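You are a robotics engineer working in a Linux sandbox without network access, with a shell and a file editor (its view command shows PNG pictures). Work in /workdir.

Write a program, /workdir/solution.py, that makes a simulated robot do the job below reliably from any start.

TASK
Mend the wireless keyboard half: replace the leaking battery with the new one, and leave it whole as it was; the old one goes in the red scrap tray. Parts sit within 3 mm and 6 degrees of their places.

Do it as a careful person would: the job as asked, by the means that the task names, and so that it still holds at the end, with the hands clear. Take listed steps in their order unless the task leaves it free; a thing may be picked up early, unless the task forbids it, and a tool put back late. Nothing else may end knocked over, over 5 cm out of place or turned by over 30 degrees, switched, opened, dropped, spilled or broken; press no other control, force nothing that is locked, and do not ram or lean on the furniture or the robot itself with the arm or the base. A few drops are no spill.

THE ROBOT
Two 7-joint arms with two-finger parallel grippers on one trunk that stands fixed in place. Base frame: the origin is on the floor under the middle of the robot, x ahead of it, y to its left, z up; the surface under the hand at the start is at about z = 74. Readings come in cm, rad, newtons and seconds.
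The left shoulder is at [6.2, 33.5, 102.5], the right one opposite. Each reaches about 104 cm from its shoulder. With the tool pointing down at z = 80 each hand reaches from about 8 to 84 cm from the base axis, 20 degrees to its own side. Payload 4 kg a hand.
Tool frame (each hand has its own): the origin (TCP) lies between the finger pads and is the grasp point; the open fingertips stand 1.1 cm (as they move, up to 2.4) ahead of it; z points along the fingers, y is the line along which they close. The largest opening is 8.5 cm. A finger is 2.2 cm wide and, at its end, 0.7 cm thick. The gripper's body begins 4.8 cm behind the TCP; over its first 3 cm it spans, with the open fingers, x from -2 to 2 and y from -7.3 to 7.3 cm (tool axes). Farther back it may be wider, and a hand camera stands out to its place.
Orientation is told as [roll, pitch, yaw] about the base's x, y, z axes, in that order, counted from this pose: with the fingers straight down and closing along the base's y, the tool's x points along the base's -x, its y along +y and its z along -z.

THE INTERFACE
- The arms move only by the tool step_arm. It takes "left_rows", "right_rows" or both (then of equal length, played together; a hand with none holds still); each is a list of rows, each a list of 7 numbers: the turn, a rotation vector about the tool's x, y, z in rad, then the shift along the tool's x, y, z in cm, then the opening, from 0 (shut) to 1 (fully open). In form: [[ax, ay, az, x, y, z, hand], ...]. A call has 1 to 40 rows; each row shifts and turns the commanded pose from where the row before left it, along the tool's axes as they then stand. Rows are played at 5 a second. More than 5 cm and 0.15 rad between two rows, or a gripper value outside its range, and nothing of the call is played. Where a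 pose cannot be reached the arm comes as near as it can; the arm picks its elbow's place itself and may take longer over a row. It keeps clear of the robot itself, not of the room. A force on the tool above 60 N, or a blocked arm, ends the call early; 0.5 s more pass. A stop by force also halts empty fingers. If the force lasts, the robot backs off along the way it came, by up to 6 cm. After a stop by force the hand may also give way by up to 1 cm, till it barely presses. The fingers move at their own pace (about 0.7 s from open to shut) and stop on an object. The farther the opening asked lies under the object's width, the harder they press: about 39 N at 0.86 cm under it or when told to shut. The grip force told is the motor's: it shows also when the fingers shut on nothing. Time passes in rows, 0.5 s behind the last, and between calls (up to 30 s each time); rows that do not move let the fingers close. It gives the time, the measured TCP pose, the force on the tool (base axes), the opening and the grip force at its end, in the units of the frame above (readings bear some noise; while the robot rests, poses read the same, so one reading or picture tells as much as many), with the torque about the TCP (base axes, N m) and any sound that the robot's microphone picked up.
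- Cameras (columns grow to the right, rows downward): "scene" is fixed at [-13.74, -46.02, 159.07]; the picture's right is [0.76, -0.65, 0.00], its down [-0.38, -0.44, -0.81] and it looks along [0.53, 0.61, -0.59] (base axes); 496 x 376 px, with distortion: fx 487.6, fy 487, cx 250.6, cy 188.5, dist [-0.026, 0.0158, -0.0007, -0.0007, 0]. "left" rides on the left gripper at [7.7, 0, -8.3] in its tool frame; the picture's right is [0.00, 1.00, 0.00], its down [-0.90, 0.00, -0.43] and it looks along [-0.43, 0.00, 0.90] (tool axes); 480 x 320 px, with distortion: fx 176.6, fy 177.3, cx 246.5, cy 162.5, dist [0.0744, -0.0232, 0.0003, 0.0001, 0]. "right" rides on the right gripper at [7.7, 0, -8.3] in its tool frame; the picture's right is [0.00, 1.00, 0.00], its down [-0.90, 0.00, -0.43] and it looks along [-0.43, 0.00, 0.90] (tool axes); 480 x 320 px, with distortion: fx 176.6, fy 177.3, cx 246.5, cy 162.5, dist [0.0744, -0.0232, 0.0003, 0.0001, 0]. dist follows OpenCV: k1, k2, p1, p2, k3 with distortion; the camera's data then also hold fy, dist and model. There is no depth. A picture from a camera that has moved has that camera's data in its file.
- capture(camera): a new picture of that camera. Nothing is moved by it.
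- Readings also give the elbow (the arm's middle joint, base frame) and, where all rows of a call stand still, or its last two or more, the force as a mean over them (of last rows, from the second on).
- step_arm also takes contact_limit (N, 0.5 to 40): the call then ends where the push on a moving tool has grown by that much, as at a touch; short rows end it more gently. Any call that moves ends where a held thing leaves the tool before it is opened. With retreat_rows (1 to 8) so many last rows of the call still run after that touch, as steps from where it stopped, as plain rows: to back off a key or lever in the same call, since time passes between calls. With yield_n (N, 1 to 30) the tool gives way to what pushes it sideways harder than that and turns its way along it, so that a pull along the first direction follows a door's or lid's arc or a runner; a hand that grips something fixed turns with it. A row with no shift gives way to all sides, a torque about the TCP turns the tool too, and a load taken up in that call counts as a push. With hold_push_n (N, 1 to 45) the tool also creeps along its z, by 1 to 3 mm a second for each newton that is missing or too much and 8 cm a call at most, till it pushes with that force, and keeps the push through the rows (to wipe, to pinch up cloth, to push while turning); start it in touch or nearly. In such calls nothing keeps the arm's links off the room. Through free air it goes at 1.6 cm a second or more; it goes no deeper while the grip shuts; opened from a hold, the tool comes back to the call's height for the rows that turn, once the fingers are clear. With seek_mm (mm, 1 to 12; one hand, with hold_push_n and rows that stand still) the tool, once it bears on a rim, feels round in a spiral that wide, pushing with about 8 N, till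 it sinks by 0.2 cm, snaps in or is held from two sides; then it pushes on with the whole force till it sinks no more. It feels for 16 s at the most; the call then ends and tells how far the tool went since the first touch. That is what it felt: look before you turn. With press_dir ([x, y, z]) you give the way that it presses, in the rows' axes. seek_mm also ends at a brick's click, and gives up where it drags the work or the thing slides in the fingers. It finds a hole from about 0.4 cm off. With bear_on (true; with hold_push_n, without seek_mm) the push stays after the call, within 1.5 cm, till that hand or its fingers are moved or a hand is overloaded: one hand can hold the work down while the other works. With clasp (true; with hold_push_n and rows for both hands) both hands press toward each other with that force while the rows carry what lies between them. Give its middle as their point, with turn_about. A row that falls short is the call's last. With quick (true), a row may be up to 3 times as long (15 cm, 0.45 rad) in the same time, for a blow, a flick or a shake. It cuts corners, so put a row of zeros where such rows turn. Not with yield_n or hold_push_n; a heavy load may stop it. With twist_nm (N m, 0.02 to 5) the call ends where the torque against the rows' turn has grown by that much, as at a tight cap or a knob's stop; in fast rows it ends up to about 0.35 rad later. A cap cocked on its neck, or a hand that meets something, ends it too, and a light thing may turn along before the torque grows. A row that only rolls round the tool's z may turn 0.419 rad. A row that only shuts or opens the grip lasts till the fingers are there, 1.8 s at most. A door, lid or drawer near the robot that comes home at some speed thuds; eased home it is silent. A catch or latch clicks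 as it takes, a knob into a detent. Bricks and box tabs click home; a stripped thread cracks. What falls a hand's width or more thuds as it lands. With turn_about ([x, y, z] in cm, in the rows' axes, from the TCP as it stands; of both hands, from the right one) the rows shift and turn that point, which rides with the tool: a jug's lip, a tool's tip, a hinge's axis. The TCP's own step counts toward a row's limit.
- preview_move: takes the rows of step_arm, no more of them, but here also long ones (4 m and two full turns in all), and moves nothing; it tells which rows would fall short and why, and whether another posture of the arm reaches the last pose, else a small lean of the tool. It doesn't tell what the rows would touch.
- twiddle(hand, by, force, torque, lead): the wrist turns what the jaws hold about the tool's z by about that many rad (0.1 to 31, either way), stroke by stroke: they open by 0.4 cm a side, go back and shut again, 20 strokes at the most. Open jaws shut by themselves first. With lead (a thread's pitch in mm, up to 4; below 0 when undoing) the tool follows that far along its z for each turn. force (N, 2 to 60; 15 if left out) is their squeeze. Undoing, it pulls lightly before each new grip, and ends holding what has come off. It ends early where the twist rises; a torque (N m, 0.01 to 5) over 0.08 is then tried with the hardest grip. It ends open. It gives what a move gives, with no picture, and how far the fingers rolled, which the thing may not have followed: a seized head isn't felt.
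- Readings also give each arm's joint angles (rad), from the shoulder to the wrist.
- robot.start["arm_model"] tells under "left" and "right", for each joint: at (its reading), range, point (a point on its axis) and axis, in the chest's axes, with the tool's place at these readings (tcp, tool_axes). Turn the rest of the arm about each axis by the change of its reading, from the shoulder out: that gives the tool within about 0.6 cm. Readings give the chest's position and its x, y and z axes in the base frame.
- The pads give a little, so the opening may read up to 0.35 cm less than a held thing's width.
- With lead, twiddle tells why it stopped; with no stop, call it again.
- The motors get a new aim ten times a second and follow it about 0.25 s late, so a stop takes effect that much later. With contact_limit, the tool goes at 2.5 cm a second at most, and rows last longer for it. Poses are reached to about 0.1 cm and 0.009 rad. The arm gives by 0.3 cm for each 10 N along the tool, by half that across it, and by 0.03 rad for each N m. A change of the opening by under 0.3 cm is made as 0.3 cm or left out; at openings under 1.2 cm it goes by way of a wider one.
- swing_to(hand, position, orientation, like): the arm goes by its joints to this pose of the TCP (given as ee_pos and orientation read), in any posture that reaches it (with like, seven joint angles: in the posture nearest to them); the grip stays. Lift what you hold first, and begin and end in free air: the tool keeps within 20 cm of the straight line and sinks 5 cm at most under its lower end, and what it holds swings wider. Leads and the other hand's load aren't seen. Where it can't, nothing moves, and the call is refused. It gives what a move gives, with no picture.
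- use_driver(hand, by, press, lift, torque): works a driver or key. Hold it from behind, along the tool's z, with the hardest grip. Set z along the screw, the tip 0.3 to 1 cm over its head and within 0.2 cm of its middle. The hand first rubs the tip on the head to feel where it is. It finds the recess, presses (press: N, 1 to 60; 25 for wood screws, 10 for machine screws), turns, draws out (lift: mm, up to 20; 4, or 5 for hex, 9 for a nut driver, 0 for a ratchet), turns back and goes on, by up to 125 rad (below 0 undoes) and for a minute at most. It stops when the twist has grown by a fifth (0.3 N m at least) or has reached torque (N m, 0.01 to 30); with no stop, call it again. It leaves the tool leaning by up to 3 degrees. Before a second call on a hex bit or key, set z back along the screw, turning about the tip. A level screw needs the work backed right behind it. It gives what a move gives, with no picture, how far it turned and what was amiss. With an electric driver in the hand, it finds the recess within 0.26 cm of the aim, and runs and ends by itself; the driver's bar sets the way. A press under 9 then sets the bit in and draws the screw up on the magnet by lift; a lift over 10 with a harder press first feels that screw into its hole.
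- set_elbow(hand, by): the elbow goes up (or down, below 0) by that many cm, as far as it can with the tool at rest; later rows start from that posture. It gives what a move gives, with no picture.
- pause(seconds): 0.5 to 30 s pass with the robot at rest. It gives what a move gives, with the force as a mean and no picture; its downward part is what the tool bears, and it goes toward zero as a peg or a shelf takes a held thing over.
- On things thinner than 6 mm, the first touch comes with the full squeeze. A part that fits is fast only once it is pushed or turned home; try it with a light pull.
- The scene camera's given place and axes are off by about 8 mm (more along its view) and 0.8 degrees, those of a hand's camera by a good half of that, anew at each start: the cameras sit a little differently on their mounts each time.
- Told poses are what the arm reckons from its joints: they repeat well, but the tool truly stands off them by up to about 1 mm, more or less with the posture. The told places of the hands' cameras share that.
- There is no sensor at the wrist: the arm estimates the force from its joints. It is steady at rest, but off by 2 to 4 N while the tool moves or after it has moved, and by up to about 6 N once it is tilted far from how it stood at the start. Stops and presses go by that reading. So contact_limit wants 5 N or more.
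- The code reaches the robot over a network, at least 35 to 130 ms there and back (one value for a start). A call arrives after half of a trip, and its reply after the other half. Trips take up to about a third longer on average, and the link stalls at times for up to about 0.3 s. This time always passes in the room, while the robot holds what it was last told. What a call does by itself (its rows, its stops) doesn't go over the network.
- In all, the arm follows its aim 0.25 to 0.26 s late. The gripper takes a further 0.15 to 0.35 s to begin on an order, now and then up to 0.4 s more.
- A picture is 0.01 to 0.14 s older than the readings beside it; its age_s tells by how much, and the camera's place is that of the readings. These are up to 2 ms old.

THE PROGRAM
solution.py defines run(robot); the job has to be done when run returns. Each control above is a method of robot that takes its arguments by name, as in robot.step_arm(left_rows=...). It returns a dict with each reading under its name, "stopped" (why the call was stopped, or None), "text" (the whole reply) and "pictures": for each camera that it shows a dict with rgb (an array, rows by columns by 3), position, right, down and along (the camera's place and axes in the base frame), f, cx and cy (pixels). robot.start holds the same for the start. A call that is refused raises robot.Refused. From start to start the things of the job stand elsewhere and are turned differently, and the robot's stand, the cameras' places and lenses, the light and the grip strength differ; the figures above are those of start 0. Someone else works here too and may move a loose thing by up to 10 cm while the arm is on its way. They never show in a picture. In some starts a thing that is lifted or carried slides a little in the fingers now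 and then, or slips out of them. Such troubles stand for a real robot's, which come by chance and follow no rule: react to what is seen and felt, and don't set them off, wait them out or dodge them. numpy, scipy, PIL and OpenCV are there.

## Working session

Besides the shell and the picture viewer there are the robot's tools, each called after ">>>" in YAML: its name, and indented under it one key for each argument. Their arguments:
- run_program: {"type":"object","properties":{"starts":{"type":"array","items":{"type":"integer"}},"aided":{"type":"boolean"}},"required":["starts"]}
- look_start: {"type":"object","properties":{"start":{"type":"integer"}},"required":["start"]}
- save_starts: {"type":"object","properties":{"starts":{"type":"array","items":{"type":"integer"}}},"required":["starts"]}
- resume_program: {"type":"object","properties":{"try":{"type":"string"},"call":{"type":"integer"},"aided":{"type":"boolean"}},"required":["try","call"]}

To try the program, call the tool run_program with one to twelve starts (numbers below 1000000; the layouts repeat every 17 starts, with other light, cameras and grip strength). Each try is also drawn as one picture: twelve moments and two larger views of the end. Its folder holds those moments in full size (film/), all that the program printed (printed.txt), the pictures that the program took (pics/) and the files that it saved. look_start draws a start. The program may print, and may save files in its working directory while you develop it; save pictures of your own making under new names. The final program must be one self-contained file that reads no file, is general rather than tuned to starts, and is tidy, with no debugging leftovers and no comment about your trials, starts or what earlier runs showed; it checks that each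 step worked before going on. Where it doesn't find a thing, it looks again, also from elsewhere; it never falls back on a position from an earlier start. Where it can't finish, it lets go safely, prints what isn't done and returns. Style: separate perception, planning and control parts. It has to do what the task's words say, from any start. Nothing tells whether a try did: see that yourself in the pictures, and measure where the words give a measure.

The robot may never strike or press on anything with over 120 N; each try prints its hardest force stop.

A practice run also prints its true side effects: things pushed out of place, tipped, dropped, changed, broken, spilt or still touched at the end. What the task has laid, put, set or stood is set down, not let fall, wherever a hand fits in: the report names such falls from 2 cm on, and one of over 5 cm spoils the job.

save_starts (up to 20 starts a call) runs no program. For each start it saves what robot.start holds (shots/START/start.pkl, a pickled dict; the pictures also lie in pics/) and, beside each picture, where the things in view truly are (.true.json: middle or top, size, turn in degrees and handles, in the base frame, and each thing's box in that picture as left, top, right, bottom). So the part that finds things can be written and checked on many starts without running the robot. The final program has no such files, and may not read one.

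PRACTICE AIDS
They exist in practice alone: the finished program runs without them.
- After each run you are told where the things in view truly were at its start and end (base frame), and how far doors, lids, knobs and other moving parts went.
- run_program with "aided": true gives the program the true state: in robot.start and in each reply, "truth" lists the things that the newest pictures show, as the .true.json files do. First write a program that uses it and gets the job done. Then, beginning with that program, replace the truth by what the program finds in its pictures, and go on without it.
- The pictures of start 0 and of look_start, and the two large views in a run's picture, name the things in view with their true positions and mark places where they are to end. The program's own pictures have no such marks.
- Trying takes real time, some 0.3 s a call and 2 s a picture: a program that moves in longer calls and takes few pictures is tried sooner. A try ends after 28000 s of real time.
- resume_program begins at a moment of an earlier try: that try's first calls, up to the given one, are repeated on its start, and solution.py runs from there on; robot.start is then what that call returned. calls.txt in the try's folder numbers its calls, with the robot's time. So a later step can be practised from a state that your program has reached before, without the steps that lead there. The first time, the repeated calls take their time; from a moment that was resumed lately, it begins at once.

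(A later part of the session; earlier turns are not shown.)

```bash
cd /workdir && cat dev/src/50_control.py dev/src/60_job.py
```

```text
# =============================================================================
# Control
# =============================================================================

TOUCH_FORCE = 6.0
CLICK_FORCE = 32.0       # the hardest push used to click a part home
COMPLIANCE = np.array([0.015, 0.015, 0.03])   # cm that the arm gives for each newton


class Dropped(Setback):
    """The held part left the fingers."""


class Arm:
    """Moves one arm, works its gripper and takes its pictures."""

    def __init__(self, robot, hand):
        self.robot, self.hand = robot, hand
        self.chain = Chain(robot.start, hand)
        self.gains = white_balance(robot.start["pictures"][hand]["rgb"])
        self.mount = np.eye(4)
        self.opening = FULL_OPENING
        self.load = 0.0          # width of what the fingers hold
        self.clicked = False
        self._note(robot.start)

    def _note(self, reply, aim=None):
        """Take in a reply. Rows count from the commanded pose, so that is averaged over the landings."""
        self.tool = pose(reply[f"{self.hand}_ee_pos"],
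                         Rotation.from_euler("xyz", reply[f"{self.hand}_orientation"]).as_rotvec()) @ FINGERS_DOWN
        self.joints = np.array(reply[f"{self.hand}_joint angles"])
        self.width = reply[f"{self.hand}_width"]
        self.force = np.array(reply[f"{self.hand}_ft_force"])
        sounds = " ".join(line for line in reply["text"].splitlines() if "heard" in line)
        if "snap" in sounds or "pop" in sounds:
            self.clicked = sounds.rfind("snap") > sounds.rfind("pop")
        if aim is None or reply["stopped"] or not near(aim, self.tool, 0.18, 0.02):
            self.aim, self.landings = self.tool, 1
        else:
            self.landings = min(self.landings + 1, 5)
            error = offset(aim, self.tool) / self.landings
            self.aim = aim @ pose(error[:3], error[3:])
        if self.load and (self.width < self.load - 0.7 or "left the tool" in (reply["stopped"] or "")):
            self.load = 0.0
            raise Dropped("a part slipped out of the fingers")
        return reply["stopped"]

    def _play(self, poses, **options):
        steps = [offset(before, after) for before, after in zip([self.aim] + poses, poses)]
        rows = [np.r_[step[3:], step[:3], self.opening / FULL_OPENING].tolist() for step in steps]
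        return self._note(self.robot.step_arm(**{f"{self.hand}_rows": rows}, **options), poses[-1])

    def follow(self, poses):
        """Go along a route in short legs, and between them put the elbow back where it has drifted."""
        for leg in np.array_split(poses, (len(poses) + 5) // 6):
            stopped = self._play(list(leg))
            if stopped:
                raise Setback(stopped)
            self._tend_elbow()

    def _tend_elbow(self):
        here, wanted = self.aim, self.chain.posture(self.tool, self.joints)
        aloft = self.chain.posture(raised(here, 12), self.joints)
        if wanted is None:
            return
        drift = self.chain.forward(wanted)[1][3] - self.chain.forward(self.joints)[1][3]
        if self.chain.elbow_astray(self.joints) and aloft is not None:
            self.rise(12, step=3)
            self.swing(aloft)
            self.move(here, step=3, guarded=False)
        elif norm(drift) > 3 and abs(drift[2]) > 1:
            self._note(self.robot.set_elbow(hand=self.hand, by=float(drift[2])), here)

    def move(self, goal, step=1.0, guarded=True):
        """Go straight to a pose nearby. Returns whether the hand met something on the way."""
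        way = offset(self.aim, goal)
        count = min(int(max(norm(way[:3]) / step, norm(way[3:]) / 0.14)) + 1, 40)
        shares = np.arange(1, count + 1)[:, None] / count
        options = {"contact_limit": TOUCH_FORCE} if guarded else {}
        return bool(self._play(list(self.aim @ pose(shares * way[:3], shares * way[3:])), **options))

    def align(self, goal):
        """Go to a pose close by, again and again till the hand lands squarely on it."""
        for _ in range(5):
            if self.move(goal) or norm((goal - self.tool)[:2, 3]) < 0.03:
                break

    def rise(self, by, step=1.0):
        self.move(raised(self.aim, by), step, guarded=False)

    def swing(self, joints):
        """Go to a posture through free air."""
        goal = self.chain.forward(joints)[0]
        orientation = Rotation.from_matrix((goal @ FINGERS_DOWN)[:3, :3]).as_euler("xyz")
        stopped = self._note(self.robot.swing_to(hand=self.hand, position=goal[:3, 3].tolist(),
                                                 orientation=orientation.tolist(), like=joints.tolist()))
        if stopped:
            raise Setback(stopped)

    def set_opening(self, width):
        if width != self.opening:
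            self.opening = width
            self._play([self.aim] * 3)

    def feel_in(self):
        """Feel round under a light push till the held part sinks into its seat."""
        rows = {f"{self.hand}_rows": [[0.0] * 7] * 3}
        self._note(self.robot.step_arm(**rows, hold_push_n=10, seek_mm=2, press_dir=(-self.tool[2, :3]).tolist()))

    def push_home(self, unloaded):
        """Push down a little harder each time till the part clicks; unloaded is the force read in free air."""
        for _ in range(16):
            if self.clicked or (self.force - unloaded)[2] > CLICK_FORCE:
                break
            self.move(raised(self.aim, -0.2), guarded=False)

    def ease_off(self, unloaded):
        """Take nearly all the push off what the hand bears on."""
        load = self.force - unloaded
        if norm(load) > 4:
            self.move(pose(load * (1 - 2 / norm(load)) * COMPLIANCE) @ self.aim, guarded=False)

    def look(self):
        data = self.robot.capture(camera=self.hand)["pictures"][self.hand]
        fingers = [box + np.float32([[-0.1], [0.1]]) for box in finger_boxes(self.width + 0.2)]
        return Picture(data, self.gains, self.mount, Solid(self.tool, fingers))


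# =============================================================================
# The job
# =============================================================================

ATTEMPTS = 14

# What is to be done, the part, and where it goes (None: aside, on the mat).
STEPS = (("take the guard off", GUARD, None),
         ("take the controller board off", BOARD, None),
         ("put the leaking battery in the scrap tray", OLD_BATTERY, TRAY),
         ("put the new battery in", NEW_BATTERY, KEYBOARD),
         ("click the controller board back on", BOARD, KEYBOARD),
         ("click the guard back on", GUARD, KEYBOARD))


class Job:
    """Carries the steps out, checks each and takes it up again after a setback."""

    def __init__(self, robot):
        self.world = World(self.first_look(robot))
        middle = self.world.bench.over(0.55, 0)
        self.arm, self.idle = sorted((Arm(robot, "left"), Arm(robot, "right")),
                                     key=lambda arm: norm(arm.chain.shoulder - middle))
        self.planner = Planner(self.world, self.arm)
        self.held = self.grasp = self.first_hold = None
        self.final = False       # whether the present grasp can take the part all the way

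    # ---- Looking ------------------------------------------------------------

    @staticmethod
    def first_look(robot):
        """A rough bench from the pictures of the start or, failing that, from new ones."""
        def bench(shots):
            return Bench([Picture(shot, white_balance(shot["rgb"])) for shot in shots], TOLD_LEVEL)

        try:
            return bench(robot.start["pictures"].values())
        except Setback:
            return bench(robot.capture(camera=name)["pictures"][name] for name in ("scene", "left", "right"))

    def get_ready(self):
        """Clear the idle arm away, calibrate the hand camera on the keyboard and survey the bench."""
        arm, world, bench = self.arm, self.world, self.world.bench
        self.idle.move(resting_pose(bench, self.idle.chain, self.idle.tool), step=4, guarded=False)
        for posture in self.planner.first_swings():
            arm.swing(posture)
        for attempt in range(3):
            self.find(KEYBOARD)
            pictures, sightings = [], []
            overview = self.picture
            for view in self.planner.calibration_views():
                self.travel(view)
                if self.sees(KEYBOARD):
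                    pictures.append(self.picture)
                    sightings.append(world.places[KEYBOARD])
            try:
                arm.mount, keyboard = calibrate(pictures, sightings)
                break
            except Setback:
                continue
        else:
            raise Unfinished("the hand camera could not be calibrated")
        pictures.append(overview)
        for picture in pictures:
            picture.mount = arm.mount
        world.bench = Bench(pictures, keyboard[2, 3])
        world.record(KEYBOARD, world.levelled(keyboard))
        for shape in (TRAY, NEW_BATTERY):
            if not any(world.locate(picture, shape) for picture in reversed(pictures)):
                self.find(shape)

    def sees(self, shape):
        """Take a picture, find a thing in it and check on the others."""
        self.picture = self.arm.look()
        if self.held:
            self.measure_hold()
        found = shape is None or self.world.locate(self.picture, shape)
        self.world.review(self.picture, shape, self.held)
        return found

    def find(self, shape):
        """Look for a thing from here, then from other places."""
        if self.sees(shape):
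            return
        if shape not in self.world.tumbled:
            for view in self.planner.search_views(shape):
                self.travel(view)
                if self.sees(shape):
                    return
        if shape not in PARTS or shape not in self.world.places:
            raise Unfinished(f"the {shape.name} is nowhere to be seen")
        self.find_tumbled(shape)

    def find_tumbled(self, part):
        """Look from all sides for a part that may lie anyhow."""
        self.world.tumbled.add(part)
        for middle, views in self.planner.rounds(part):
            pictures = []
            for view in views:
                self.travel(view)
                self.sees(None)
                pictures.append(self.picture)
            if len(pictures) > 1 and self.world.locate_tumbled(pictures, part, middle):
                return
        raise Unfinished(f"the {part.name} is nowhere to be seen")

    def measure_hold(self):
        """See how the held part sits in the fingers now."""
        part, tool = self.held, self.arm.tool
        place = follow_held(self.picture, part, tool @ inv(self.grasp.hold), tool @ inv(self.first_hold),
                            self.grasp.closing_axis, self.world.solids(part))
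        if place is not None and part not in self.world.tumbled:
            self.grasp = self.grasp._replace(hold=inv(place) @ tool)
        self.world.places[part] = tool @ inv(self.grasp.hold)

    # ---- Handling -----------------------------------------------------------

    def travel(self, goal):
        """Rise clear of the things on the bench, then go to a pose that is clear of them too."""
        def lack(tool):
            return max((self.planner.hover(tool, self.held, self.grasp) - tool)[2, 3], 0)

        if lack(self.arm.tool) > 0.25:
            self.arm.rise(lack(self.arm.tool))
        self.arm.follow([raised(tool, lack(tool)) for tool in self.planner.route(goal)])

    def pick(self, part, host):
        """Grip a part and lift it clear."""
        arm, world, planner = self.arm, self.world, self.planner
        landmark = world.hosts.get(part, part)
        for approach in range(5):
            grasp, final = planner.grasp(part, host)
            hover = planner.hover(world.places[part] @ grasp.hold)
            if approach and near(arm.tool, hover, 0.8, 0.1):
                break
            self.travel(hover)
            arm.set_opening(grasp.opening)
            self.find(landmark)
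        else:
            raise Setback(f"the {part.name} does not stay where it is seen")

        seen = world.places[part]
        if arm.move(backed_off(part, seen @ grasp.hold, grasp, 0.5)):
            raise Setback(f"the hand met something over the {part.name}")
        if not self.sees(landmark) or not near(seen, world.places[part], 0.5, 0.15):
            raise Setback(f"the {part.name} has moved")
        goal = world.places[part] @ grasp.hold
        if arm.move(goal, step=0.3) and not near(arm.tool, goal, 0.25, 0.1):
            raise Setback(f"the fingers met something beside the {part.name}")
        arm.set_opening(0.0)
        if abs(arm.width - grasp.span) > 0.45:
            arm.set_opening(grasp.opening)
            raise Setback(f"the fingers did not shut on the {part.name}")

        self.held, self.final, arm.load = part, final, arm.width
        self.first_hold = inv(world.places[part]) @ arm.tool
        self.grasp = grasp._replace(hold=self.first_hold)
        world.hosts.pop(part, None)
        arm.rise(max((planner.hover(arm.tool, part, self.grasp) - arm.tool)[2, 3], 1.0), step=0.5)
        self.sees(None)

    def carry(self, host):
        """Bring the held part over its berth or, where this grasp cannot serve that, over free mat.

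        Returns the place and the thing that it lies in.
        """
        part, world, planner = self.held, self.world, self.planner
        for _ in range(5):
            place = planner.berth(part, host, self.grasp, slack=0.4) if self.final else None
            under = None if place is None else host
            if under is None:
                place = planner.parking(part, self.grasp, host or KEYBOARD)
            over = planner.hover(place @ self.grasp.hold, part, self.grasp)
            self.travel(over)
            self.find(under)
            if under is None and planner.free_radius(part, place[:3, 3]) > planner.parking_radius(part) - 0.6:
                return place, None
            for berth in planner.berths(part, under, self.grasp):
                if near(berth, place, 0.6, 0.1) and near(self.arm.tool, over, 0.6, 0.1):
                    return berth, under
        raise Setback(f"the place for the {part.name} does not stay where it is seen")

    def put(self, host):
        """Set the held part down by touch and let go of it."""
        part, arm, world = self.held, self.arm, self.world
        place, under = self.carry(host)
        arm.clicked = False
        if arm.move(raised(place, 0.8 if under is KEYBOARD else 1.3) @ self.grasp.hold, step=0.4):
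            self.sees(None)
            raise Setback(f"the {part.name} met something on its way down")
        unloaded = arm.force
        if under is KEYBOARD:
            place = self.insert(unloaded)
        else:
            arm.move(raised(place, -1.0) @ self.grasp.hold, step=0.12)
        arm.ease_off(unloaded)
        self.let_go(place)

    def insert(self, unloaded):
        """Lower the held part from just over its seat into it, feeling for the way if it catches."""
        part, arm, world = self.held, self.arm, self.world

        def misfit():
            if not self.sees(KEYBOARD):
                raise Setback("the keyboard is not under the hand")
            apart = offset(world.seat(part), world.places[part])
            if norm(apart[:2]) > 0.5:
                raise Setback(f"the {part.name} is not over its seat")
            return apart

        misfit()
        for by_feel in (False, False, False, True, True):
            arm.align(raised(world.seat(part), 0.6) @ self.grasp.hold)
            arm.move(raised(world.seat(part), -0.5) @ self.grasp.hold, step=0.1)
            if by_feel:
                arm.feel_in()
                arm.ease_off(unloaded)
            if arm.clicked or misfit()[2] < 0.17 + 0.13 * part.clicks:
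                break
        else:
            raise Setback(f"the {part.name} did not go into its seat")
        if part.clicks:
            arm.push_home(unloaded)
        return world.seat(part)

    def let_go(self, place):
        part, self.held, self.arm.load = self.held, None, 0.0
        self.world.places[part] = place
        self.arm.set_opening(self.grasp.opening)
        self.arm.move(backed_off(part, self.arm.aim, self.grasp, 0.8), guarded=False)

    def press(self, part):
        """Click a part that lies on its seat home with the shut fingers."""
        arm = self.arm
        hold = self.planner.press(part).hold
        self.travel(self.planner.hover(self.world.seat(part) @ hold))
        self.find(KEYBOARD)
        goal = self.world.seat(part) @ hold
        self.travel(self.planner.hover(goal))
        arm.set_opening(0.0)
        unloaded = arm.force
        if arm.move(raised(goal, -0.5), step=0.15) and near(arm.tool, goal, 0.35, 0.1):
            arm.push_home(unloaded)
        arm.rise(2.5)
        arm.set_opening(part.size[0] + 2 * FINGER_GAP)

    def arrived(self, part, host):
        """Look whether a part that has left the hand is where it belongs, and fast if it has to click."""
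        world = self.world
        if part not in world.tumbled:
            self.find(part)
        if part in world.tumbled:
            self.find_tumbled(part)
        if host and not world.locate(self.picture, host):
            self.find(host)
        if not (world.lies_in(part, host) or world.lies_in(part, None) or part in world.tumbled):
            self.find_tumbled(part)
        if not world.lies_in(part, host):
            return False
        if host is KEYBOARD and part.clicks and not self.arm.clicked:
            self.press(part)
            return self.arm.clicked and self.arrived(part, host)
        if host:
            world.hosts[part] = host
        return True

    def bring(self, part, host):
        """Get a part into its host, or aside, whatever happens to it on the way."""
        trouble, self.grasp = None, None
        for _ in range(ATTEMPTS):
            try:
                if not self.held:
                    if self.grasp and self.arrived(part, host):
                        return
                    self.pick(part, host)
                self.put(host)
                trouble = f"the {part.name} did not end in its place"
            except Dropped as drop:
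                trouble = drop
                self.note_drop()
            except Setback as setback:
                trouble = setback
        raise Unfinished(trouble)

    def note_drop(self):
        """Take a part that has slipped out to lie anyhow under the hand, and rise to see it."""
        part, self.held = self.held, None
        self.world.tumbled.add(part)
        self.world.places[part] = self.world.levelled(self.arm.tool @ inv(self.grasp.hold))
        self.arm.clicked = False
        self.arm.rise(3)

    def withdraw(self):
        """Set down whatever is still held and take the hand away."""
        arm = self.arm
        try:
            if self.held:
                self.final = False
                self.put(None)
        except (Setback, Unfinished):
            if self.held:
                arm.move(raised(arm.tool, self.world.bench.level - arm.tool[2, 3]), step=0.2)
                self.let_go(arm.tool @ inv(self.grasp.hold))
        arm.rise(max(self.world.bench.level + 16 - arm.tool[2, 3], 0), step=2)


def run(robot):
    job, remaining = None, list(STEPS)
    try:
        job = Job(robot)
        job.get_ready()
        while remaining:
            job.bring(*remaining[0][1:])
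            remaining.pop(0)
        print("The battery is replaced and the keyboard is whole.")
    except (Setback, Unfinished, robot.Refused) as reason:
        print(f"Stopped: {reason}. Not done: {'; '.join(step[0] for step in remaining)}.")
    if job:
        job.withdraw()
```

```bash
cd /workdir && cat dev/wrap.py dev/inject.py; cat dev/sum.sh dev/lg.sh dev/ts.sh; cat dev/ed.py
```

```text
# ---------------------------------------------------------------- dev wrapper
import pickle as _pk, sys as _sys, traceback as _tb, time as _time
np.set_printoptions(precision=2, suppress=True, linewidth=200)
_NAMES={'wireless keyboard half':KEYBOARD,'new battery':NEW_BATTERY,'red scrap tray':TRAY,'controller guard':GUARD,'controller board':BOARD,'leaking battery':OLD_BATTERY}
_SHORT={KEYBOARD:'kb',NEW_BATTERY:'new',TRAY:'tray',GUARD:'guard',BOARD:'board',OLD_BATTERY:'old',None:'-'}
class _S: pass
def _log(*a):
    _S.f.write(f'{_S.n:3d} {_S.t:5.0f} '+' '.join(str(x) for x in a)+'\n'); _S.f.flush()
def _tp(t): return pose([*t['centre'][:2],t['foot_top_z'][0]],np.radians(t['yaw'])*UP)
def _err(sh,place):
    if sh not in _S.truth: return np.r_[place[:3,3],np.degrees(lean_and_yaw(place)[0][:2]),np.degrees(lean_and_yaw(place)[1])]
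    o=offset(_tp(_S.truth[sh]),place); o[5]=wrapped(o[5]*sh.symmetry)/sh.symmetry; o[3:]=np.degrees(o[3:]); o[:3]=(apply(place,sh.size[2]/2*UP)-_S.truth[sh]['centre'])@_tp(_S.truth[sh])[:3,:3]; return f"err {o} tilt {_S.truth[sh]['tilt']}"
class _Proxy:
    def __init__(s,r): s.r=r; s.start=r.start; s.Refused=r.Refused; s.note(r.start)
    def note(s,rep):
        for t in rep.get('truth') or []:
            if isinstance(t,dict) and 'centre' in t and t['name'] in _NAMES:
                sh=_NAMES[t['name']]; o=_S.truth.get(sh)
                if o and _S.job and sh is not _S.job.held and norm(np.subtract(t['centre'],o['centre']))>0.45: _log('!! MOVED',_SHORT[sh],o['centre'],o['yaw'],'->',t['centre'],t['yaw'],t['tilt'])
                _S.truth[sh]=t
    def __getattr__(s,name):
        def call(**k):
            _S.n+=1; rep=getattr(s.r,name)(**k); s.note(rep); _S.t=rep.get('t',_S.t)
            if name=='capture': _S.data=rep['pictures'][k['camera']]; return rep
            h=k.get('hand') or ('left' if 'left_rows' in k else 'right')
            fr=[f.name for f in _tb.extract_stack()[:-1] if not f.name.startswith('_')][-3:]
            ex=[x[:120] for x in rep['text'].split('\n') if not x.startswith(('left_','right_','chest','t:','stopped','left joints allow','right joints allow'))]
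            q=np.array(rep[h+'_joint angles'])
            _log('    ',name[:9],'/'.join(fr),rep[h+'_ee_pos'],round(np.degrees(rep[h+'_orientation'][2])),'F',rep[h+'_ft_force'],'w',rep[h+'_width'],'q5,7',q[[4,6]],(rep['stopped'] or '')[:70],ex or '')
            return rep
        return call
def _hook(cls,name):
    def deco(f):
        old=getattr(cls,name)
        def _w(*a,**k): return f(old,*a,**k)
        setattr(cls,name,_w)
    return deco
@_hook(Arm,'look')
def _a(old,s):
    p=old(s); j=_S.job; p.n=_S.n
    _pk.dump(dict(_S.data,gains=s.gains,mount=s.mount,hand=tuple(p.hand[0][:2]),width=s.width,first=j.first_hold,hold=j.grasp and j.grasp.hold,across=j.grasp and j.grasp.across,truth={_SHORT[k]:v for k,v in _S.truth.items()},places={_SHORT[k]:v for k,v in j.world.places.items()},held=_SHORT[j.held],seated=[_SHORT[k] for k in j.world.lodgers(KEYBOARD)],tumbled=[_SHORT[k] for k in j.world.tumbled],level=j.world.bench.level,frame=j.world.bench.frame,depth=j.world.bench.depth),open(f'p{_S.n:03d}.pkl','wb')); return p
@_hook(World,'locate')
def _b(old,s,p,sh,*a,**k):
    t=_time.process_time(); r=old(s,p,sh,*a,**k); _log('  see',_SHORT[sh],_err(sh,s.places[sh]) if r else 'NOT FOUND','loose'*(sh in s.tumbled),f'{_time.process_time()-t:.1f}s'); return r
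@_hook(World,'locate_tumbled')
def _bt(old,s,ps,sh,m):
    t=_time.process_time(); _pk.dump(dict(pics=[p.n for p in ps],part=_SHORT[sh],middle=m,seen=s.bench.seen.astype(np.uint8)),open(f't{_S.n:03d}.pkl','wb')); r=old(s,ps,sh,m); P=s.places[sh]; T=_S.truth.get(sh)
    _log('!! TUMBLED',_SHORT[sh],(f"{sh.corners(P).mean(0)-(T['centre'] if T else 0)} tilt {np.degrees(tilt(P)):.0f} true {T and T['tilt']}") if r else 'NOT FOUND',f'{_time.process_time()-t:.0f}s'); return r
@_hook(World,'lies_in')
def _c(old,s,part,host):
    r=old(s,part,host)
    if _sys._getframe(2).f_code.co_name=='locate': return r
    _log('CHECK',_SHORT[part],_SHORT[host],r,offset(s.seat(part),s.places[part]) if host is KEYBOARD else '',offset(_tp(_S.truth[KEYBOARD])@pose((5.6,0,part.seat)),_tp(_S.truth[part])) if host is KEYBOARD and part in _S.truth else '',_S.job.arm.clicked); return r
@_hook(Job,'measure_hold')
def _d(old,s):
    h=s.grasp.hold; old(s); o=offset(inv(h),inv(s.grasp.hold)); o[3:]=np.degrees(o[3:]); w=s.world
    m=offset(w.seat(s.held),w.places[s.held]); m[3:]=np.degrees(m[3:])
    _log('  hold' if abs(o).max()>1e-6 else '!! hold unmeasured',_SHORT[s.held],o,_err(s.held,w.places[s.held]) if _S.truth else '',f'seat {m}' if norm(m[:2])<1 else '','SLID'*int(norm(o[:3])>0.25))
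@_hook(Job,'get_ready')
def _e(old,s):
    _S.job=s; old(s); b=s.world.bench; _log('READY',s.arm.hand,'mount',offset(np.eye(4),s.arm.mount)*[1,1,1,57,57,57],'level',round(b.level,2),b.frame[:2,3],round(np.degrees(lean_and_yaw(b.frame)[1]),1),round(b.depth,1),_err(KEYBOARD,s.world.places[KEYBOARD]))
@_hook(Job,'bring')
def _f(old,s,part,host):
    _log('STEP',_SHORT[part],_SHORT[host]); return old(s,part,host)
@_hook(Planner,'grasp')
def _g(old,s,part,host):
    g,f=old(s,part,host); _log('  grasp',_SHORT[part],'lean',round(np.degrees(g.lean)),'axis',g.closing_axis,'stance',round(np.degrees(tilt(g.stance))),'tool',round(np.degrees(tilt(s.world.places[part]@g.hold@FINGERS_DOWN))),'gap',g.gap,'final',f); return g,f
def _init(s,*a): Exception.__init__(s,*a); _log('!!',type(s).__name__,*a)
Setback.__init__=_init; Unfinished.__init__=_init
_run=run
def run(robot):
    _S.f=open('log.txt','w'); _S.n=0; _S.t=0; _S.truth={}; _S.job=None
    try: _run(_Proxy(robot))
    except Exception: _log('!! CRASH',_tb.format_exc()[-1500:]); print('CRASH')
    _log('END cpu',round(_time.process_time()))

_dropped=set()
@_hook(Arm,'follow')
def _inj(old,s,poses):
    j=_S.job; key=(j.held,j.final)
    if s.load and key not in _dropped and len(poses)>1:
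        _dropped.add(key); rng=np.random.default_rng(int(abs(s.tool[0,3])*1000)); a,b=s.aim,poses[min(len(poses),6)-1]; o=offset(a,b)*rng.uniform(.05,1)
        s.move(a@pose(o[:3],o[3:]),step=3,guarded=False); s.load=0; s.set_opening(j.grasp.opening); s.set_opening(0.0)
        raise Dropped('injected '+_SHORT[j.held])
    return old(s,poses)
#!/bin/bash
# short account of the tries of one run
for d in /workdir/runs/$1*; do echo "== ${d##*/} $(grep -c feel_in $d/log.txt) seeks $(grep -c 'insert/move' $d/log.txt) dips $(tail -1 $d/log.txt)"; grep -E "!!|SLID|CHECK.* False +(\[|False|True)" $d/log.txt | sed 's/ err \[.*SLID/ SLID/; s/  */ /g; s/, / /g' | cut -c1-${3:-125} | uniq -f2 | head -${2:-8}; done
#!/bin/bash
awk -v a=$2 -v b=$3 '$1>=a && $1<=b' /workdir/runs/$1/log.txt | grep -vE "${4:-see kb}" | sed 's/q5,7 \[[^]]*\] *//; s/step_arm //; s/stopped in row \([0-9]*\) ([a-z]* hand): the force on the tool changed.*much /TOUCH/; s/  */ /g; s/, / /g' | cut -c1-${5:-165}
#!/bin/bash
# compact account of tumbles
grep -E "!!|grasp |STEP|elbow/swing|leant" /workdir/runs/$1/log.txt | grep -v unmeasured | awk -v a=${2:-0} -v b=${3:-9999} '$1>=a&&$1<=b{$2="";print}' | sed -E 's/swing_to.*/SWING/; s/!! //; s/TUMBLED/T/; s/grasp [a-z]* lean ([0-9]*) axis (.) stance ([0-9]*) tool ([0-9]*) gap 0.([0-9]*) final (.).*/g\4\/\1 a\2>\3 \5\6/; s/Setback (the )?//; s/(leaking|new) battery|controller board/X/; s/ [0-9]+s$//; s/Dropped injected/DROP/; s/tilt ([0-9]+) true /\1:/; s/MOVED ([a-z]+).*/MV \1/; s/([0-9]\.[0-9])[0-9]/\1/g; s/\[ /[/; s/  */ /g' | cut -c1-70 | uniq -f1 | tr '\n' ';'; echo
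def sub(f,*pairs):
    import glob
    f=glob.glob(f'/workdir/dev/src/{f}*')[0] if not f.endswith('.py') else f; s=open(f).read()
    for a,b in zip(pairs[::2],pairs[1::2]):
        if isinstance(a,tuple):
            i=s.index(a[0]); j=s.index(a[1],i); s=s[:i]+b+s[j:]
        else:
            assert s.count(a)==1,(s.count(a),a); s=s.replace(a,b)
    open(f,'w').write(s)
```

```bash
cd /workdir && dev/lg.sh 021_start4 0 60 'xxx' 170 | head -60
```

```text
 1 3 run/get_ready/move [53.29 -35.99 107.45] -51 F [-0.4 -0.9 -0.1] w 8.52 
 2 6 swing_to run/get_ready/swing [21.0 24.03 100.27] -20 F [0.8 0.0 -1.5] w 8.52 
 3 13 swing_to run/get_ready/swing [30.69 18.33 100.26] 157 F [-1.5 0.8 -0.1] w 8.52 
 4 20 swing_to run/get_ready/swing [40.46 12.18 96.0] 60 F [-0.9 -0.2 0.1] w 8.52 
 5 20 see kb err [-0.64 0.23 -0.66 -0.07 0.02 -0.16] tilt 0 1.8s
 6 24 get_ready/travel/follow [39.22 18.29 92.03] 65 F [-1.5 -0.7 -0.3] w 8.52 
 7 25 set_elbow get_ready/travel/follow [39.2 18.27 92.04] 65 F [-1.0 1.3 -1.8] w 8.52 
 8 27 get_ready/travel/follow [38.12 23.34 88.91] 70 F [0.1 0.3 0.4] w 8.52 
 9 28 get_ready/travel/follow [37.19 28.15 85.78] 75 F [-0.9 0.2 1.2] w 8.52 
 10 28 see kb err [-0.76 -0.03 -0.63 -0.08 0. -0.12] tilt 0 2.5s
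 11 33 get_ready/travel/follow [37.19 27.68 85.89] 97 F [0.0 0.9 -0.4] w 8.52 
 12 34 set_elbow get_ready/travel/follow [37.19 27.66 85.87] 97 F [-1.2 0.7 -0.1] w 8.52 
 13 36 get_ready/travel/follow [37.12 27.16 85.93] 119 F [-0.7 1.5 -0.4] w 8.52 
 14 37 set_elbow get_ready/travel/follow [37.12 27.23 85.88] 119 F [0.2 -0.2 -1.7] w 8.52 
 15 39 get_ready/travel/follow [37.12 26.82 85.96] 138 F [-1.7 -0.1 0.5] w 8.52 
 16 40 set_elbow get_ready/travel/follow [37.1 26.81 85.96] 138 F [-2.4 0.3 0.3] w 8.52 
 17 40 see kb err [-0.6 -0.66 -0.47 0.08 -0.16 -0.14] tilt 0 3.0s
 18 45 get_ready/travel/follow [36.79 25.6 85.95] 170 F [-2.0 0.1 0.2] w 8.52 
 19 46 set_elbow get_ready/travel/follow [36.78 25.57 85.95] 170 F [-0.6 1.2 -2.9] w 8.52 
 20 48 get_ready/travel/follow [36.5 24.58 85.94] -164 F [0.4 2.2 -2.6] w 8.52 
 21 49 set_elbow get_ready/travel/follow [36.51 24.58 85.94] -164 F [0.4 1.2 -1.7] w 8.52 
 22 49 see kb err [ 0.12 -0.6 -0.09 1.27 -0.78 -0.02] tilt 0 3.4s
 23 54 get_ready/travel/follow [36.36 24.14 85.92] -144 F [0.5 0.2 0.4] w 8.52 
 24 56 get_ready/travel/follow [36.18 23.73 85.82] -123 F [1.6 0.8 -0.9] w 8.52 
 25 57 set_elbow get_ready/travel/follow [36.2 23.7 85.87] -123 F [0.6 -0.5 0.6] w 8.52 
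 26 59 get_ready/travel/follow [36.0 23.26 85.86] -101 F [0.0 0.1 1.0] w 8.52 
 27 59 see kb err [ 0.33 -0.18 -0.59 -0.14 0.26 -0.19] tilt 0 2.8s
 27 59 !! Setback the views of the keyboard do not agree
 28 59 see kb err [ 0.34 -0.17 -0.59 -0.17 0.27 -0.17] tilt 0 0.1s
 29 64 get_ready/travel/follow [36.29 24.05 85.86] -139 F [0.3 0.0 0.7] w 8.52 
 30 66 get_ready/travel/follow [36.4 24.84 85.85] -176 F [0.6 -1.6 -0.2] w 8.52 
 31 67 set_elbow get_ready/travel/follow [36.4 24.84 85.81] -176 F [-1.2 -0.3 -1.3] w 8.52 
 32 69 get_ready/travel/follow [36.59 25.62 85.86] 147 F [-2.6 1.9 -0.8] w 8.52 
 33 70 set_elbow get_ready/travel/follow [36.58 25.62 85.78] 147 F [0.7 -0.6 0.0] w 8.52 
 34 72 get_ready/travel/follow [36.83 26.42 85.79] 110 F [0.7 0.5 -1.9] w 8.52 
 35 73 set_elbow get_ready/travel/follow [36.84 26.39 85.79] 110 F [-0.2 0.7 -2.8] w 8.52 
 36 75 get_ready/travel/follow [37.0 27.13 85.9] 73 F [0.0 -0.8 1.0] w 8.52 
 37 76 set_elbow get_ready/travel/follow [36.98 27.14 85.83] 73 F [1.8 -0.1 0.0] w 8.52 
 38 76 see kb err [-0.75 -0. -0.63 -0.06 0.07 -0.18] tilt 0 2.5s
 39 80 get_ready/travel/follow [36.94 26.66 85.91] 96 F [0.1 0.6 1.0] w 8.52 
 40 82 set_elbow get_ready/travel/follow [36.99 26.67 85.91] 96 F [0.3 2.5 -0.5] w 8.52 
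 41 83 get_ready/travel/follow [36.97 26.2 85.96] 116 F [1.0 2.4 -0.5] w 8.52 
 42 85 set_elbow get_ready/travel/follow [36.95 26.2 85.95] 116 F [1.3 0.6 -1.1] w 8.52 
 43 86 get_ready/travel/follow [36.92 25.82 86.06] 136 F [-0.7 0.2 -3.6] w 8.52 
 44 88 set_elbow get_ready/travel/follow [36.9 25.81 86.05] 136 F [-0.5 0.4 -1.2] w 8.52 
 45 88 see kb err [-0.59 -0.64 -0.5 0.12 -0.2 -0.16] tilt 0 2.6s
 46 92 get_ready/travel/follow [36.57 24.53 86.02] 168 F [-2.1 -0.1 -0.7] w 8.52 
 47 93 set_elbow get_ready/travel/follow [36.56 24.53 86.03] 168 F [0.9 -0.1 -1.6] w 8.52 
 48 95 get_ready/travel/follow [36.3 23.49 85.97] -166 F [1.0 0.9 -0.7] w 8.52 
 49 96 set_elbow get_ready/travel/follow [36.3 23.51 86.0] -166 F [-0.2 1.0 -1.5] w 8.52 
 50 96 see kb err [-0.05 -0.7 -0.33 0.25 -1.06 0.09] tilt 0 0.1s
 51 98 get_ready/travel/follow [36.07 23.11 86.01] -145 F [-0.5 0.3 -2.4] w 8.52 
 52 100 get_ready/travel/follow [35.91 22.72 85.91] -125 F [1.6 -0.5 1.1] w 8.52 
 53 101 set_elbow get_ready/travel/follow [35.92 22.7 85.92] -125 F [-1.2 1.1 -1.3] w 8.52 
 54 102 get_ready/travel/follow [35.75 22.31 85.88] -103 F [-0.6 1.3 0.0] w 8.52 
 55 104 set_elbow get_ready/travel/follow [35.75 22.29 85.87] -104 F [-1.7 -1.2 0.4] w 8.52 
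 56 104 see kb err [ 0.33 -0.19 -0.59 -0.19 0.27 -0.17] tilt 0 2.4s
 56 104 see tray NOT FOUND 0.5s
 56 104 see tray NOT FOUND 0.5s
 56 104 see tray NOT FOUND 0.3s
```

```bash
cd /workdir && grep -h READY runs/*_start4/log.txt | cut -c1-200; grep -c "do not agree" runs/*/log.txt | grep -v ":0"; cat dev/w.py; cat dev/c.py; cat dev/dbg.py
```

```text
 24    54 READY left mount [-0.16 -0.28 -0.77 -0.14  0.04 -0.02] level 73.94 [25.33 48.83] -0.5 28.7 err [-0.21 -0.11 -0.01  0.    0.   -0.11] tilt 0
 75   133 READY left mount [-0.15 -0.27 -0.69 -0.06  0.05 -0.54] level 73.9 [24.89 48.85] 0.5 28.8 err [-0.21 -0.11 -0.05  0.    0.    0.39] tilt 0
runs/012_start7/log.txt:1
runs/013_start10/log.txt:2
runs/021_start14/log.txt:1
runs/021_start4/log.txt:1
exec(open('/workdir/dev/lib.py').read())
A=[];B=[]
for a in sys.argv[1:]:
    d,p=load(a); A.append(np.ascontiguousarray(d['rgb'][:,:,::-1])); B.append(tile(p,(240,240),240,480,True)[:320])
save(A+B,len(A))
exec(open('/workdir/dev/lib.py').read())
A=[]
for a in sys.argv[1:]:
    f,n=a.rsplit(':',1); d,p=load(f); sh=SH[n]
    P=d['places'][n] if n not in d['truth'] else tp(d['truth'][n])
    u=p.project(apply(P,np.vstack([block_points(b,99) for b in sh.boxes]))); c=(u.max(0)+u.min(0))/2; r=np.ptp(u,axis=0).max()*1.1
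    A.append(tile(p,c,r,280))
save(A)
exec(open('/workdir/dev/lib.py').read())
class FB(Bench):
    def __init__(s,d): s.level=d['level']; s.frame=d['frame']; s.depth=d['depth']
_f=follow
def follow(p,sh,e,fr,sol,strict=False):
    r=_f(p,sh,e,fr,sol,strict)
    if norm(offset(T,e)[:2])<8:
        w=Window(p,sh,e[:3,3],norm(sh.size[:2])/2+.8,sol); (m,),(v,)=w._paint(r[0][None]); c=m==np.arange(len(w.right))[:,None]
        print('  ',offset(T,e),offset(T,r[0]),round(r[1]),[(c&k).sum(1).tolist() for k in(True,v,v&w.right,v&w.wrong)])
    return r
A=[];B=[]
for a in sys.argv[1:]:
    f,n=a.rsplit(':',1); d,p=load(f); sh=SH[n]; b=FB(d); T=tp(d['truth'][n]); print(a,d['held'])
    sol=[Solid(tp(v),SH[k].boxes,SH[k].patches[0].colours|DARK) for k,v in d['truth'].items() if k!=n and not(n=='kb' and k in d['seated'])]
    search(p,sh,b,STANDING if n=='kb' else LYING if T[2,3]<74.1 else ANYHOW,sol)
    u=p.project(apply(T,np.vstack([block_points(b,99) for b in sh.boxes]))); c=(u.max(0)+u.min(0))/2; r=np.ptp(u,axis=0).max()*.62
    A.append(tile(p,c,r,300)); B.append(tile(p,c,r,300,labels=True))
save(A+B,len(A))
```

```bash
cd /workdir/dev && export OMP_NUM_THREADS=1 OPENBLAS_NUM_THREADS=1; cat lib.py; python3 w.py 021_start4:22 021_start4:50; grep -E "see kb|READY|agree" ../runs/021_start14/log.txt | head -14 | cut -c1-170
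```

```text
import pickle,json,time,glob,sys,os
exec(''.join(open(f).read() for f in sorted(glob.glob('/workdir/dev/src/*.py'))))
np.set_printoptions(precision=2,suppress=True,linewidth=200)
SH=dict(kb=KEYBOARD,new=NEW_BATTERY,tray=TRAY,guard=GUARD,board=BOARD,old=OLD_BATTERY)
PAL={MAT:(120,120,0),ORANGE:(0,140,255),RED:(0,0,220),BLUE:(255,60,0),PURPLE:(200,0,170),GREEN:(0,255,0),YELLOW:(0,255,255),LIGHT:(200,200,200),DARK:(20,20,20)}
def tp(t): return pose([*t['centre'][:2],t['foot_top_z'][0]],np.radians(t['yaw'])*UP)
def path(a):
    if ':' not in a: return a
    r,n=a.split(':'); return sorted(glob.glob(f'/workdir/runs/{r}/p{int(n):03d}.pkl' if '_' in r else f'/workdir/runs/*_start{r}/p{int(n):03d}.pkl'))[-1]
def load(a):
    d=pickle.load(open(path(a),'rb')); return d,Picture(d,d['gains'],d['mount'],Solid(*d['hand']))
def tile(p,c,r,size=380,labels=False,marks=()):
    if labels:
        im=np.zeros(p.colours.shape+(3,),np.uint8)
        for k,v in PAL.items(): im[p.colours==k]=v
    else: im=np.uint8(np.clip(p.rgb[:,:,::-1]/1.5,0,1)**.75*255)
    s=size/2/r; M=np.array([[s,0,size/2-s*c[0]],[0,s,size/2-s*c[1]]]); im=cv2.warpAffine(im,M,(size,size),flags=cv2.INTER_NEAREST if labels else cv2.INTER_CUBIC)
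    for u in marks: cv2.circle(im,tuple(np.rint((M@[*u,1])*16).astype(int)),20,(0,255,0),-1,cv2.LINE_AA,4)
    return im
def save(ims,k=5):
    k=min(k,len(ims))
    while len(ims)%k: ims.append(ims[0]*0)
    cv2.imwrite('/workdir/dev/m.png',np.vstack([np.hstack(ims[i:i+k]) for i in range(0,len(ims),k)]))
  5    19   see kb err [ 0.35  0.04 -0.6   0.15  0.03  0.76] tilt 0  1.7s
  8    24   see kb err [ 0.13  0.09 -0.59  0.26 -0.48  0.75] tilt 0  0.1s
 12    29   see kb err [-0.1   0.41 -0.49  0.13 -0.05  0.75] tilt 0  0.1s
 19    38   see kb err [-0.22  0.12 -0.08  3.47 -0.81  0.76] tilt 0  2.8s
 24    47   see kb err [-0.38 -0.1  -0.6   0.46  0.18  0.79] tilt 0  3.3s
 24    47 !! Setback the views of the keyboard do not agree
 25    47   see kb err [-0.38 -0.1  -0.6   0.47  0.2   0.8 ] tilt 0  0.1s
 35    64   see kb err [ 0.13  0.09 -0.59  0.34 -0.5   0.77] tilt 0  3.1s
 39    72   see kb err [-0.14  0.27 -0.59  0.36 -0.3   0.75] tilt 0  2.6s
 43    79   see kb err [-0.45  0.13 -0.6  -0.37 -0.22  0.91] tilt 0  3.3s
 49    89   see kb err [-0.37 -0.09 -0.61  0.37  0.17  0.78] tilt 0  0.1s
 49    89 READY left mount [ 0.16  0.47 -0.49 -0.11  0.14 -0.2 ] level 74.02 [35.13 48.59] 0.5 28.5 err [-0.14 -0.05  0.07  0.    0.    1.03] tilt 0
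 55    99   see kb err [-0.06 -0.11  0.08  0.29  0.27  1.01] tilt 0  0.1s
 57   101   see kb err [-0.07 -0.14  0.05  0.33  0.5   0.92] tilt 0  0.1s
```

View /workdir/dev/m.png

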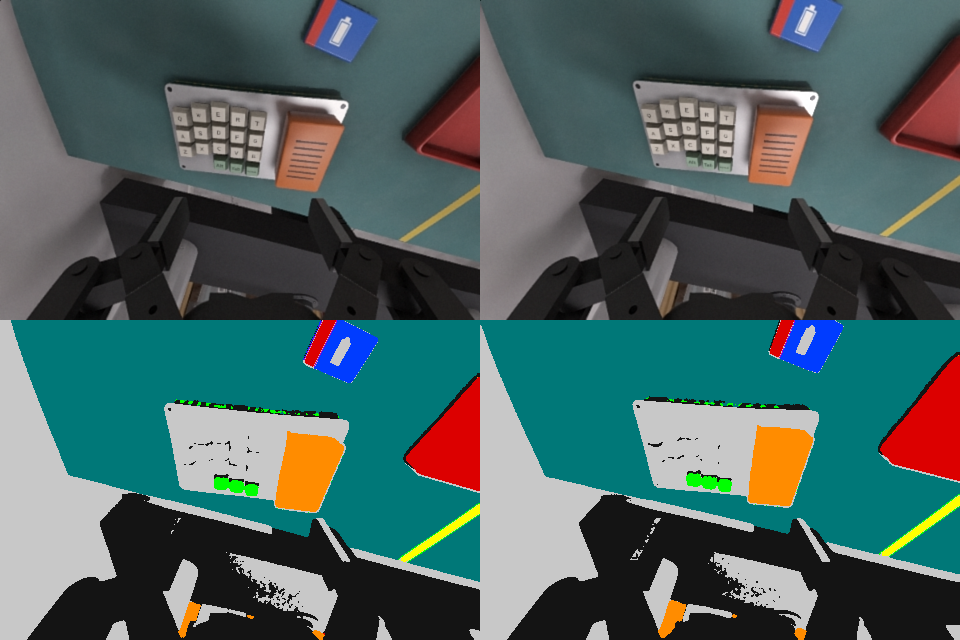

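```bash
cd /workdir && dev/lg.sh 021_start14 925 1012 'set_elbow|travel/follow|see (tray|guard|board|old)' 190 | head -90
```

```text
939 1427 CHECK old - False False
939 1427 !! TUMBLED old [-0.56 0.63 0.43] tilt 18 true 0 4s
939 1427 CHECK old tray True False
939 1427 CHECK old tray True False
939 1427 STEP new kb
939 1427 grasp new lean 0 axis 0 stance 0 tool 0 gap 0.65 final True
945 1440 bring/pick/set_opening [57.91 28.65 82.56] -8 F [1.3 -0.5 -1.8] w 4.32 
946 1440 see new err [ 0.21 0.14 0.07 0. -0. 0.51] tilt 0 0.1s
946 1440 grasp new lean 0 axis 0 stance 0 tool 0 gap 0.65 final True
947 1443 bring/pick/move [58.0 28.59 77.95] -8 F [1.2 -1.2 -1.4] w 4.32 
948 1443 see new err [ 0.25 0.1 0.07 0. -0. 0.77] tilt 0 0.1s
949 1445 bring/pick/move [58.05 28.69 76.82] -7 F [1.9 -1.9 -2.5] w 4.32 
950 1446 bring/pick/set_opening [58.06 28.67 76.85] -7 F [1.9 -2.2 -2.2] w 3.0 
951 1449 pick/rise/move [58.05 28.67 80.9] -7 F [1.5 -1.5 -2.8] w 3.0 
952 1449 hold new [ 0.21 -0.02 -0.11 0.87 -0.03 0.87] err [ 0.27 0.06 -0.1 0.87 -0.09 0.64] tilt 0 
953 1450 carry/travel/move [57.09 27.65 80.96] -24 F [0.9 -1.4 -1.7] w 3.0 
954 1452 carry/travel/set_opening [57.09 27.64 80.97] -24 F [1.0 -1.4 -1.5] w 4.29 
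955 1454 carry/travel/set_opening [57.09 27.65 80.97] -24 F [1.0 -1.4 -1.5] w 0.0 
955 1454 !! Dropped injected new
956 1455 note_drop/rise/move [57.06 27.64 84.02] -24 F [0.3 -1.2 -2.1] w 0.0 
984 1491 CHECK new - True False
984 1491 !! TUMBLED new [-0.02 0.11 0.07] tilt 0 true 0 4s
984 1491 see kb err [-0.13 -0.01 0.13 -0.26 0. 1.02] tilt 0 0.1s
984 1491 CHECK new kb False [-10.79 9.07 -1.72 0. -0.01 2.83] [-10.97 8.99 -1.7 0. 0. 2.83] False
984 1491 CHECK new - True False
984 1491 CHECK new kb False [-10.79 9.07 -1.72 0. -0.01 2.83] [-10.97 8.99 -1.7 0. 0. 2.83] False
984 1491 grasp new lean 0 axis 0 stance 0 tool 0 gap 0.65 final True
990 1504 bring/pick/set_opening [57.05 27.66 82.49] -23 F [1.9 -0.1 -1.2] w 4.35 
991 1504 see new err [0.12 0.13 0.07 0. 0. 0.29] tilt 0 0.1s
991 1504 grasp new lean 0 axis 0 stance 0 tool 0 gap 0.65 final True
992 1507 bring/pick/move [57.0 27.74 77.96] -24 F [2.0 -0.8 -1.2] w 4.35 
993 1507 see new err [0.16 0.12 0.07 0. 0. 0.45] tilt 0 0.1s
994 1509 bring/pick/move [57.06 27.82 76.77] -24 F [1.7 -0.4 -0.8] w 4.35 
995 1511 bring/pick/set_opening [57.06 27.81 76.82] -23 F [1.2 -1.0 -0.7] w 3.0 
996 1513 pick/rise/move [57.06 27.85 80.87] -23 F [1.0 -1.0 -2.3] w 3.0 
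997 1513 hold new [ 0.15 -0.04 -0. -0.4 0.01 0.53] err [ 0.16 0.03 0.02 -0.4 -0.05 0.98] tilt 0 
1008 1527 hold new [-0.07 -0.07 0.11 -0.32 -0.42 0.47] err [ 0. -0.03 0.16 -0.54 -0.47 0.53] tilt 0 seat [-0.14 -0.08 2.44 -0.28 -0.48 0.5 ] 
1008 1527 see kb err [-0.04 -0.13 0.1 0.22 0.07 1.09] tilt 0 0.1s
1009 1529 bring/put/move [47.07 17.77 79.27] 174 F [1.3 -1.0 -0.9] w 3.0 
1010 1529 hold new [-0.01 0.02 0.1 0.56 -0.13 0.2 ] err [0.03 0.03 0.22 0.77 0.2 1.22] tilt 1 seat [-0.1 0.04 0.93 0.55 0.13 0.13] 
1010 1529 see kb err [-0.06 -0.17 0.08 0.36 0.21 1.02] tilt 0 0.1s
1011 1530 insert/align/move [47.01 17.7 78.95] 174 F [1.4 -1.5 -1.4] w 3.0 
1012 1533 put/insert/move [47.08 17.68 78.54] 174 F [1.8 -1.5 -0.9] w 3.0 TOUCH
```

```bash
cd /workdir && dev/lg.sh 021_start14 1012 1045 'set_elbow|travel/follow|see (tray|guard|board|old)' 190 | head -50; cd dev; python3 c.py 021_start14:1010:new 021_start14:1013:new 021_start14:1016:new 021_start14:1040:new
```

```text
1012 1533 put/insert/move [47.08 17.68 78.54] 174 F [1.8 -1.5 -0.9] w 3.0 TOUCH
1013 1533 hold new [-0. 0.02 0.03 0.32 -0.13 0.36] err [ 0.04 0.04 0.23 0.74 -0.44 1.18] tilt 1 seat [ 0.04 0.1 0.26 0.37 -0.66 0.16] 
1013 1533 see kb err [-0.04 -0.16 0.09 0.5 0.12 1.05] tilt 0 0.1s
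1014 1534 insert/align/move [46.94 17.76 78.88] 174 F [1.5 -1.4 -3.0] w 3.0 
1015 1535 insert/align/move [46.96 17.63 78.87] 174 F [1.5 -1.7 -3.0] w 3.0 
1016 1535 insert/align/move [46.94 17.64 78.85] 174 F [1.1 -1.5 -2.7] w 3.0 
1017 1536 insert/align/move [46.95 17.65 78.86] 174 F [1.1 -1.6 -2.6] w 3.0 
1018 1537 insert/align/move [46.95 17.65 78.86] 174 F [1.2 -1.6 -2.6] w 3.0 
1019 1539 put/insert/move [47.09 17.65 78.54] 174 F [2.3 -1.7 -0.7] w 3.0 TOUCH
1020 1539 hold new [-0.02 -0.01 0.03 -0.07 0.07 -0.08] err [0.03 0.04 0.25 0.5 0.15 1.1 ] tilt 1 seat [-0. 0.09 0.28 0.01 0.03 0.05] 
1020 1539 see kb err [-0.05 -0.16 0.12 0.49 0.17 1.03] tilt 0 0.1s
1021 1540 insert/align/move [46.92 17.77 78.84] 174 F [1.5 -0.7 -1.4] w 3.0 
1022 1541 insert/align/move [46.96 17.66 78.94] 174 F [1.4 -0.6 -2.2] w 3.0 
1023 1542 insert/align/move [46.96 17.66 78.95] 174 F [1.4 -0.6 -2.1] w 3.0 
1024 1542 insert/align/move [46.98 17.63 78.84] 174 F [1.7 -0.6 -1.3] w 3.0 
1025 1543 insert/align/move [46.98 17.63 78.84] 174 F [1.7 -0.7 -1.4] w 3.0 
1026 1545 put/insert/move [46.97 17.63 78.84] 174 F [1.3 -1.0 -0.8] w 3.0 TOUCH
1027 1545 hold new [ 0. -0.01 -0.02 -0.38 -0.11 0.03] err [0.05 0.02 0.23 0.12 0.03 1.08] tilt 1 seat [ 0.04 -0.03 0.53 -0.37 -0.13 0.05] 
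1027 1545 see kb err [-0.04 -0.16 0.07 0.48 0.28 1.01] tilt 0 0.1s
1028 1546 insert/align/move [47.07 17.7 78.8] 173 F [0.8 -1.0 -1.8] w 3.0 
1029 1546 insert/align/move [46.95 17.68 78.88] 173 F [0.9 -0.9 -1.6] w 3.0 
1030 1547 insert/align/move [46.94 17.67 78.88] 173 F [1.0 -1.1 -0.8] w 3.0 
1031 1548 insert/align/move [46.91 17.68 78.89] 174 F [0.7 -0.9 -1.0] w 3.0 
1032 1549 insert/align/move [47.04 17.68 78.86] 174 F [0.6 -0.7 -1.6] w 3.0 
1033 1551 put/insert/move [47.08 17.65 78.56] 174 F [0.6 -0.8 -0.5] w 3.0 TOUCH
1034 1568 put/insert/feel_in [47.03 17.64 78.53] 173 F [3.9 0.7 6.3] w 3.0 ['the left tool went since the first touch: [-0.03 -0.06 0.01]']
1035 1569 insert/ease_off/move [47.04 17.64 78.53] 174 F [3.4 0.4 2.2] w 3.0 
1036 1569 hold new [ 0.05 0.01 -0.01 0.14 -0.22 -0.01] err [-0.02 0.01 0.2 0.73 0.04 1.24] tilt 1 seat [ 0.05 0.07 0.26 0.24 -0.25 0.23] 
1036 1569 see kb err [-0.05 -0.15 0.09 0.45 0.25 0.96] tilt 0 0.1s
1037 1570 insert/align/move [47.0 17.65 78.58] 174 F [5.1 -1.0 -2.0] w 3.0 
1038 1571 insert/align/move [46.8 17.67 78.91] 174 F [3.5 -0.2 -3.4] w 3.0 
1039 1572 insert/align/move [46.99 17.71 78.92] 173 F [1.3 0.4 -2.8] w 3.0 
1040 1574 put/insert/move [47.04 17.67 78.53] 174 F [2.1 -0.3 -1.4] w 3.0 TOUCH
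1041 1591 put/insert/feel_in [47.04 17.64 78.51] 173 F [3.6 -3.3 7.1] w 3.0 ['the left tool went since the first touch: [0.01 -0.04 -0.01]']
1042 1592 insert/ease_off/move [47.04 17.67 78.52] 173 F [3.1 -3.7 3.3] w 3.0 
1043 1592 hold new [-0.01 -0.01 0.02 -0.08 -0.4 0.14] err [ 0.04 -0. 0.22 0.19 -0.3 1.69] tilt 1 seat [ 0.02 0.03 0.25 -0.27 -0.55 -0.27] 
1043 1592 see kb err [-0.05 -0.2 0.08 0.45 0.24 0.81] tilt 0 0.2s
1043 1592 !! Setback the new battery did not go into its seat
1044 1593 travel/rise/move [46.83 17.77 80.47] 173 F [1.2 -0.7 -1.8] w 3.0 Traceback (most recent call last):
  File "/workdir/dev/c.py", line 4, in <module>
    f,n=a.rsplit(':',1); d,p=load(f); sh=SH[n]
                             ~~~~^^^
  File "<string>", line 11, in load
  File "<string>", line 9, in path
IndexError: list index out of range
```

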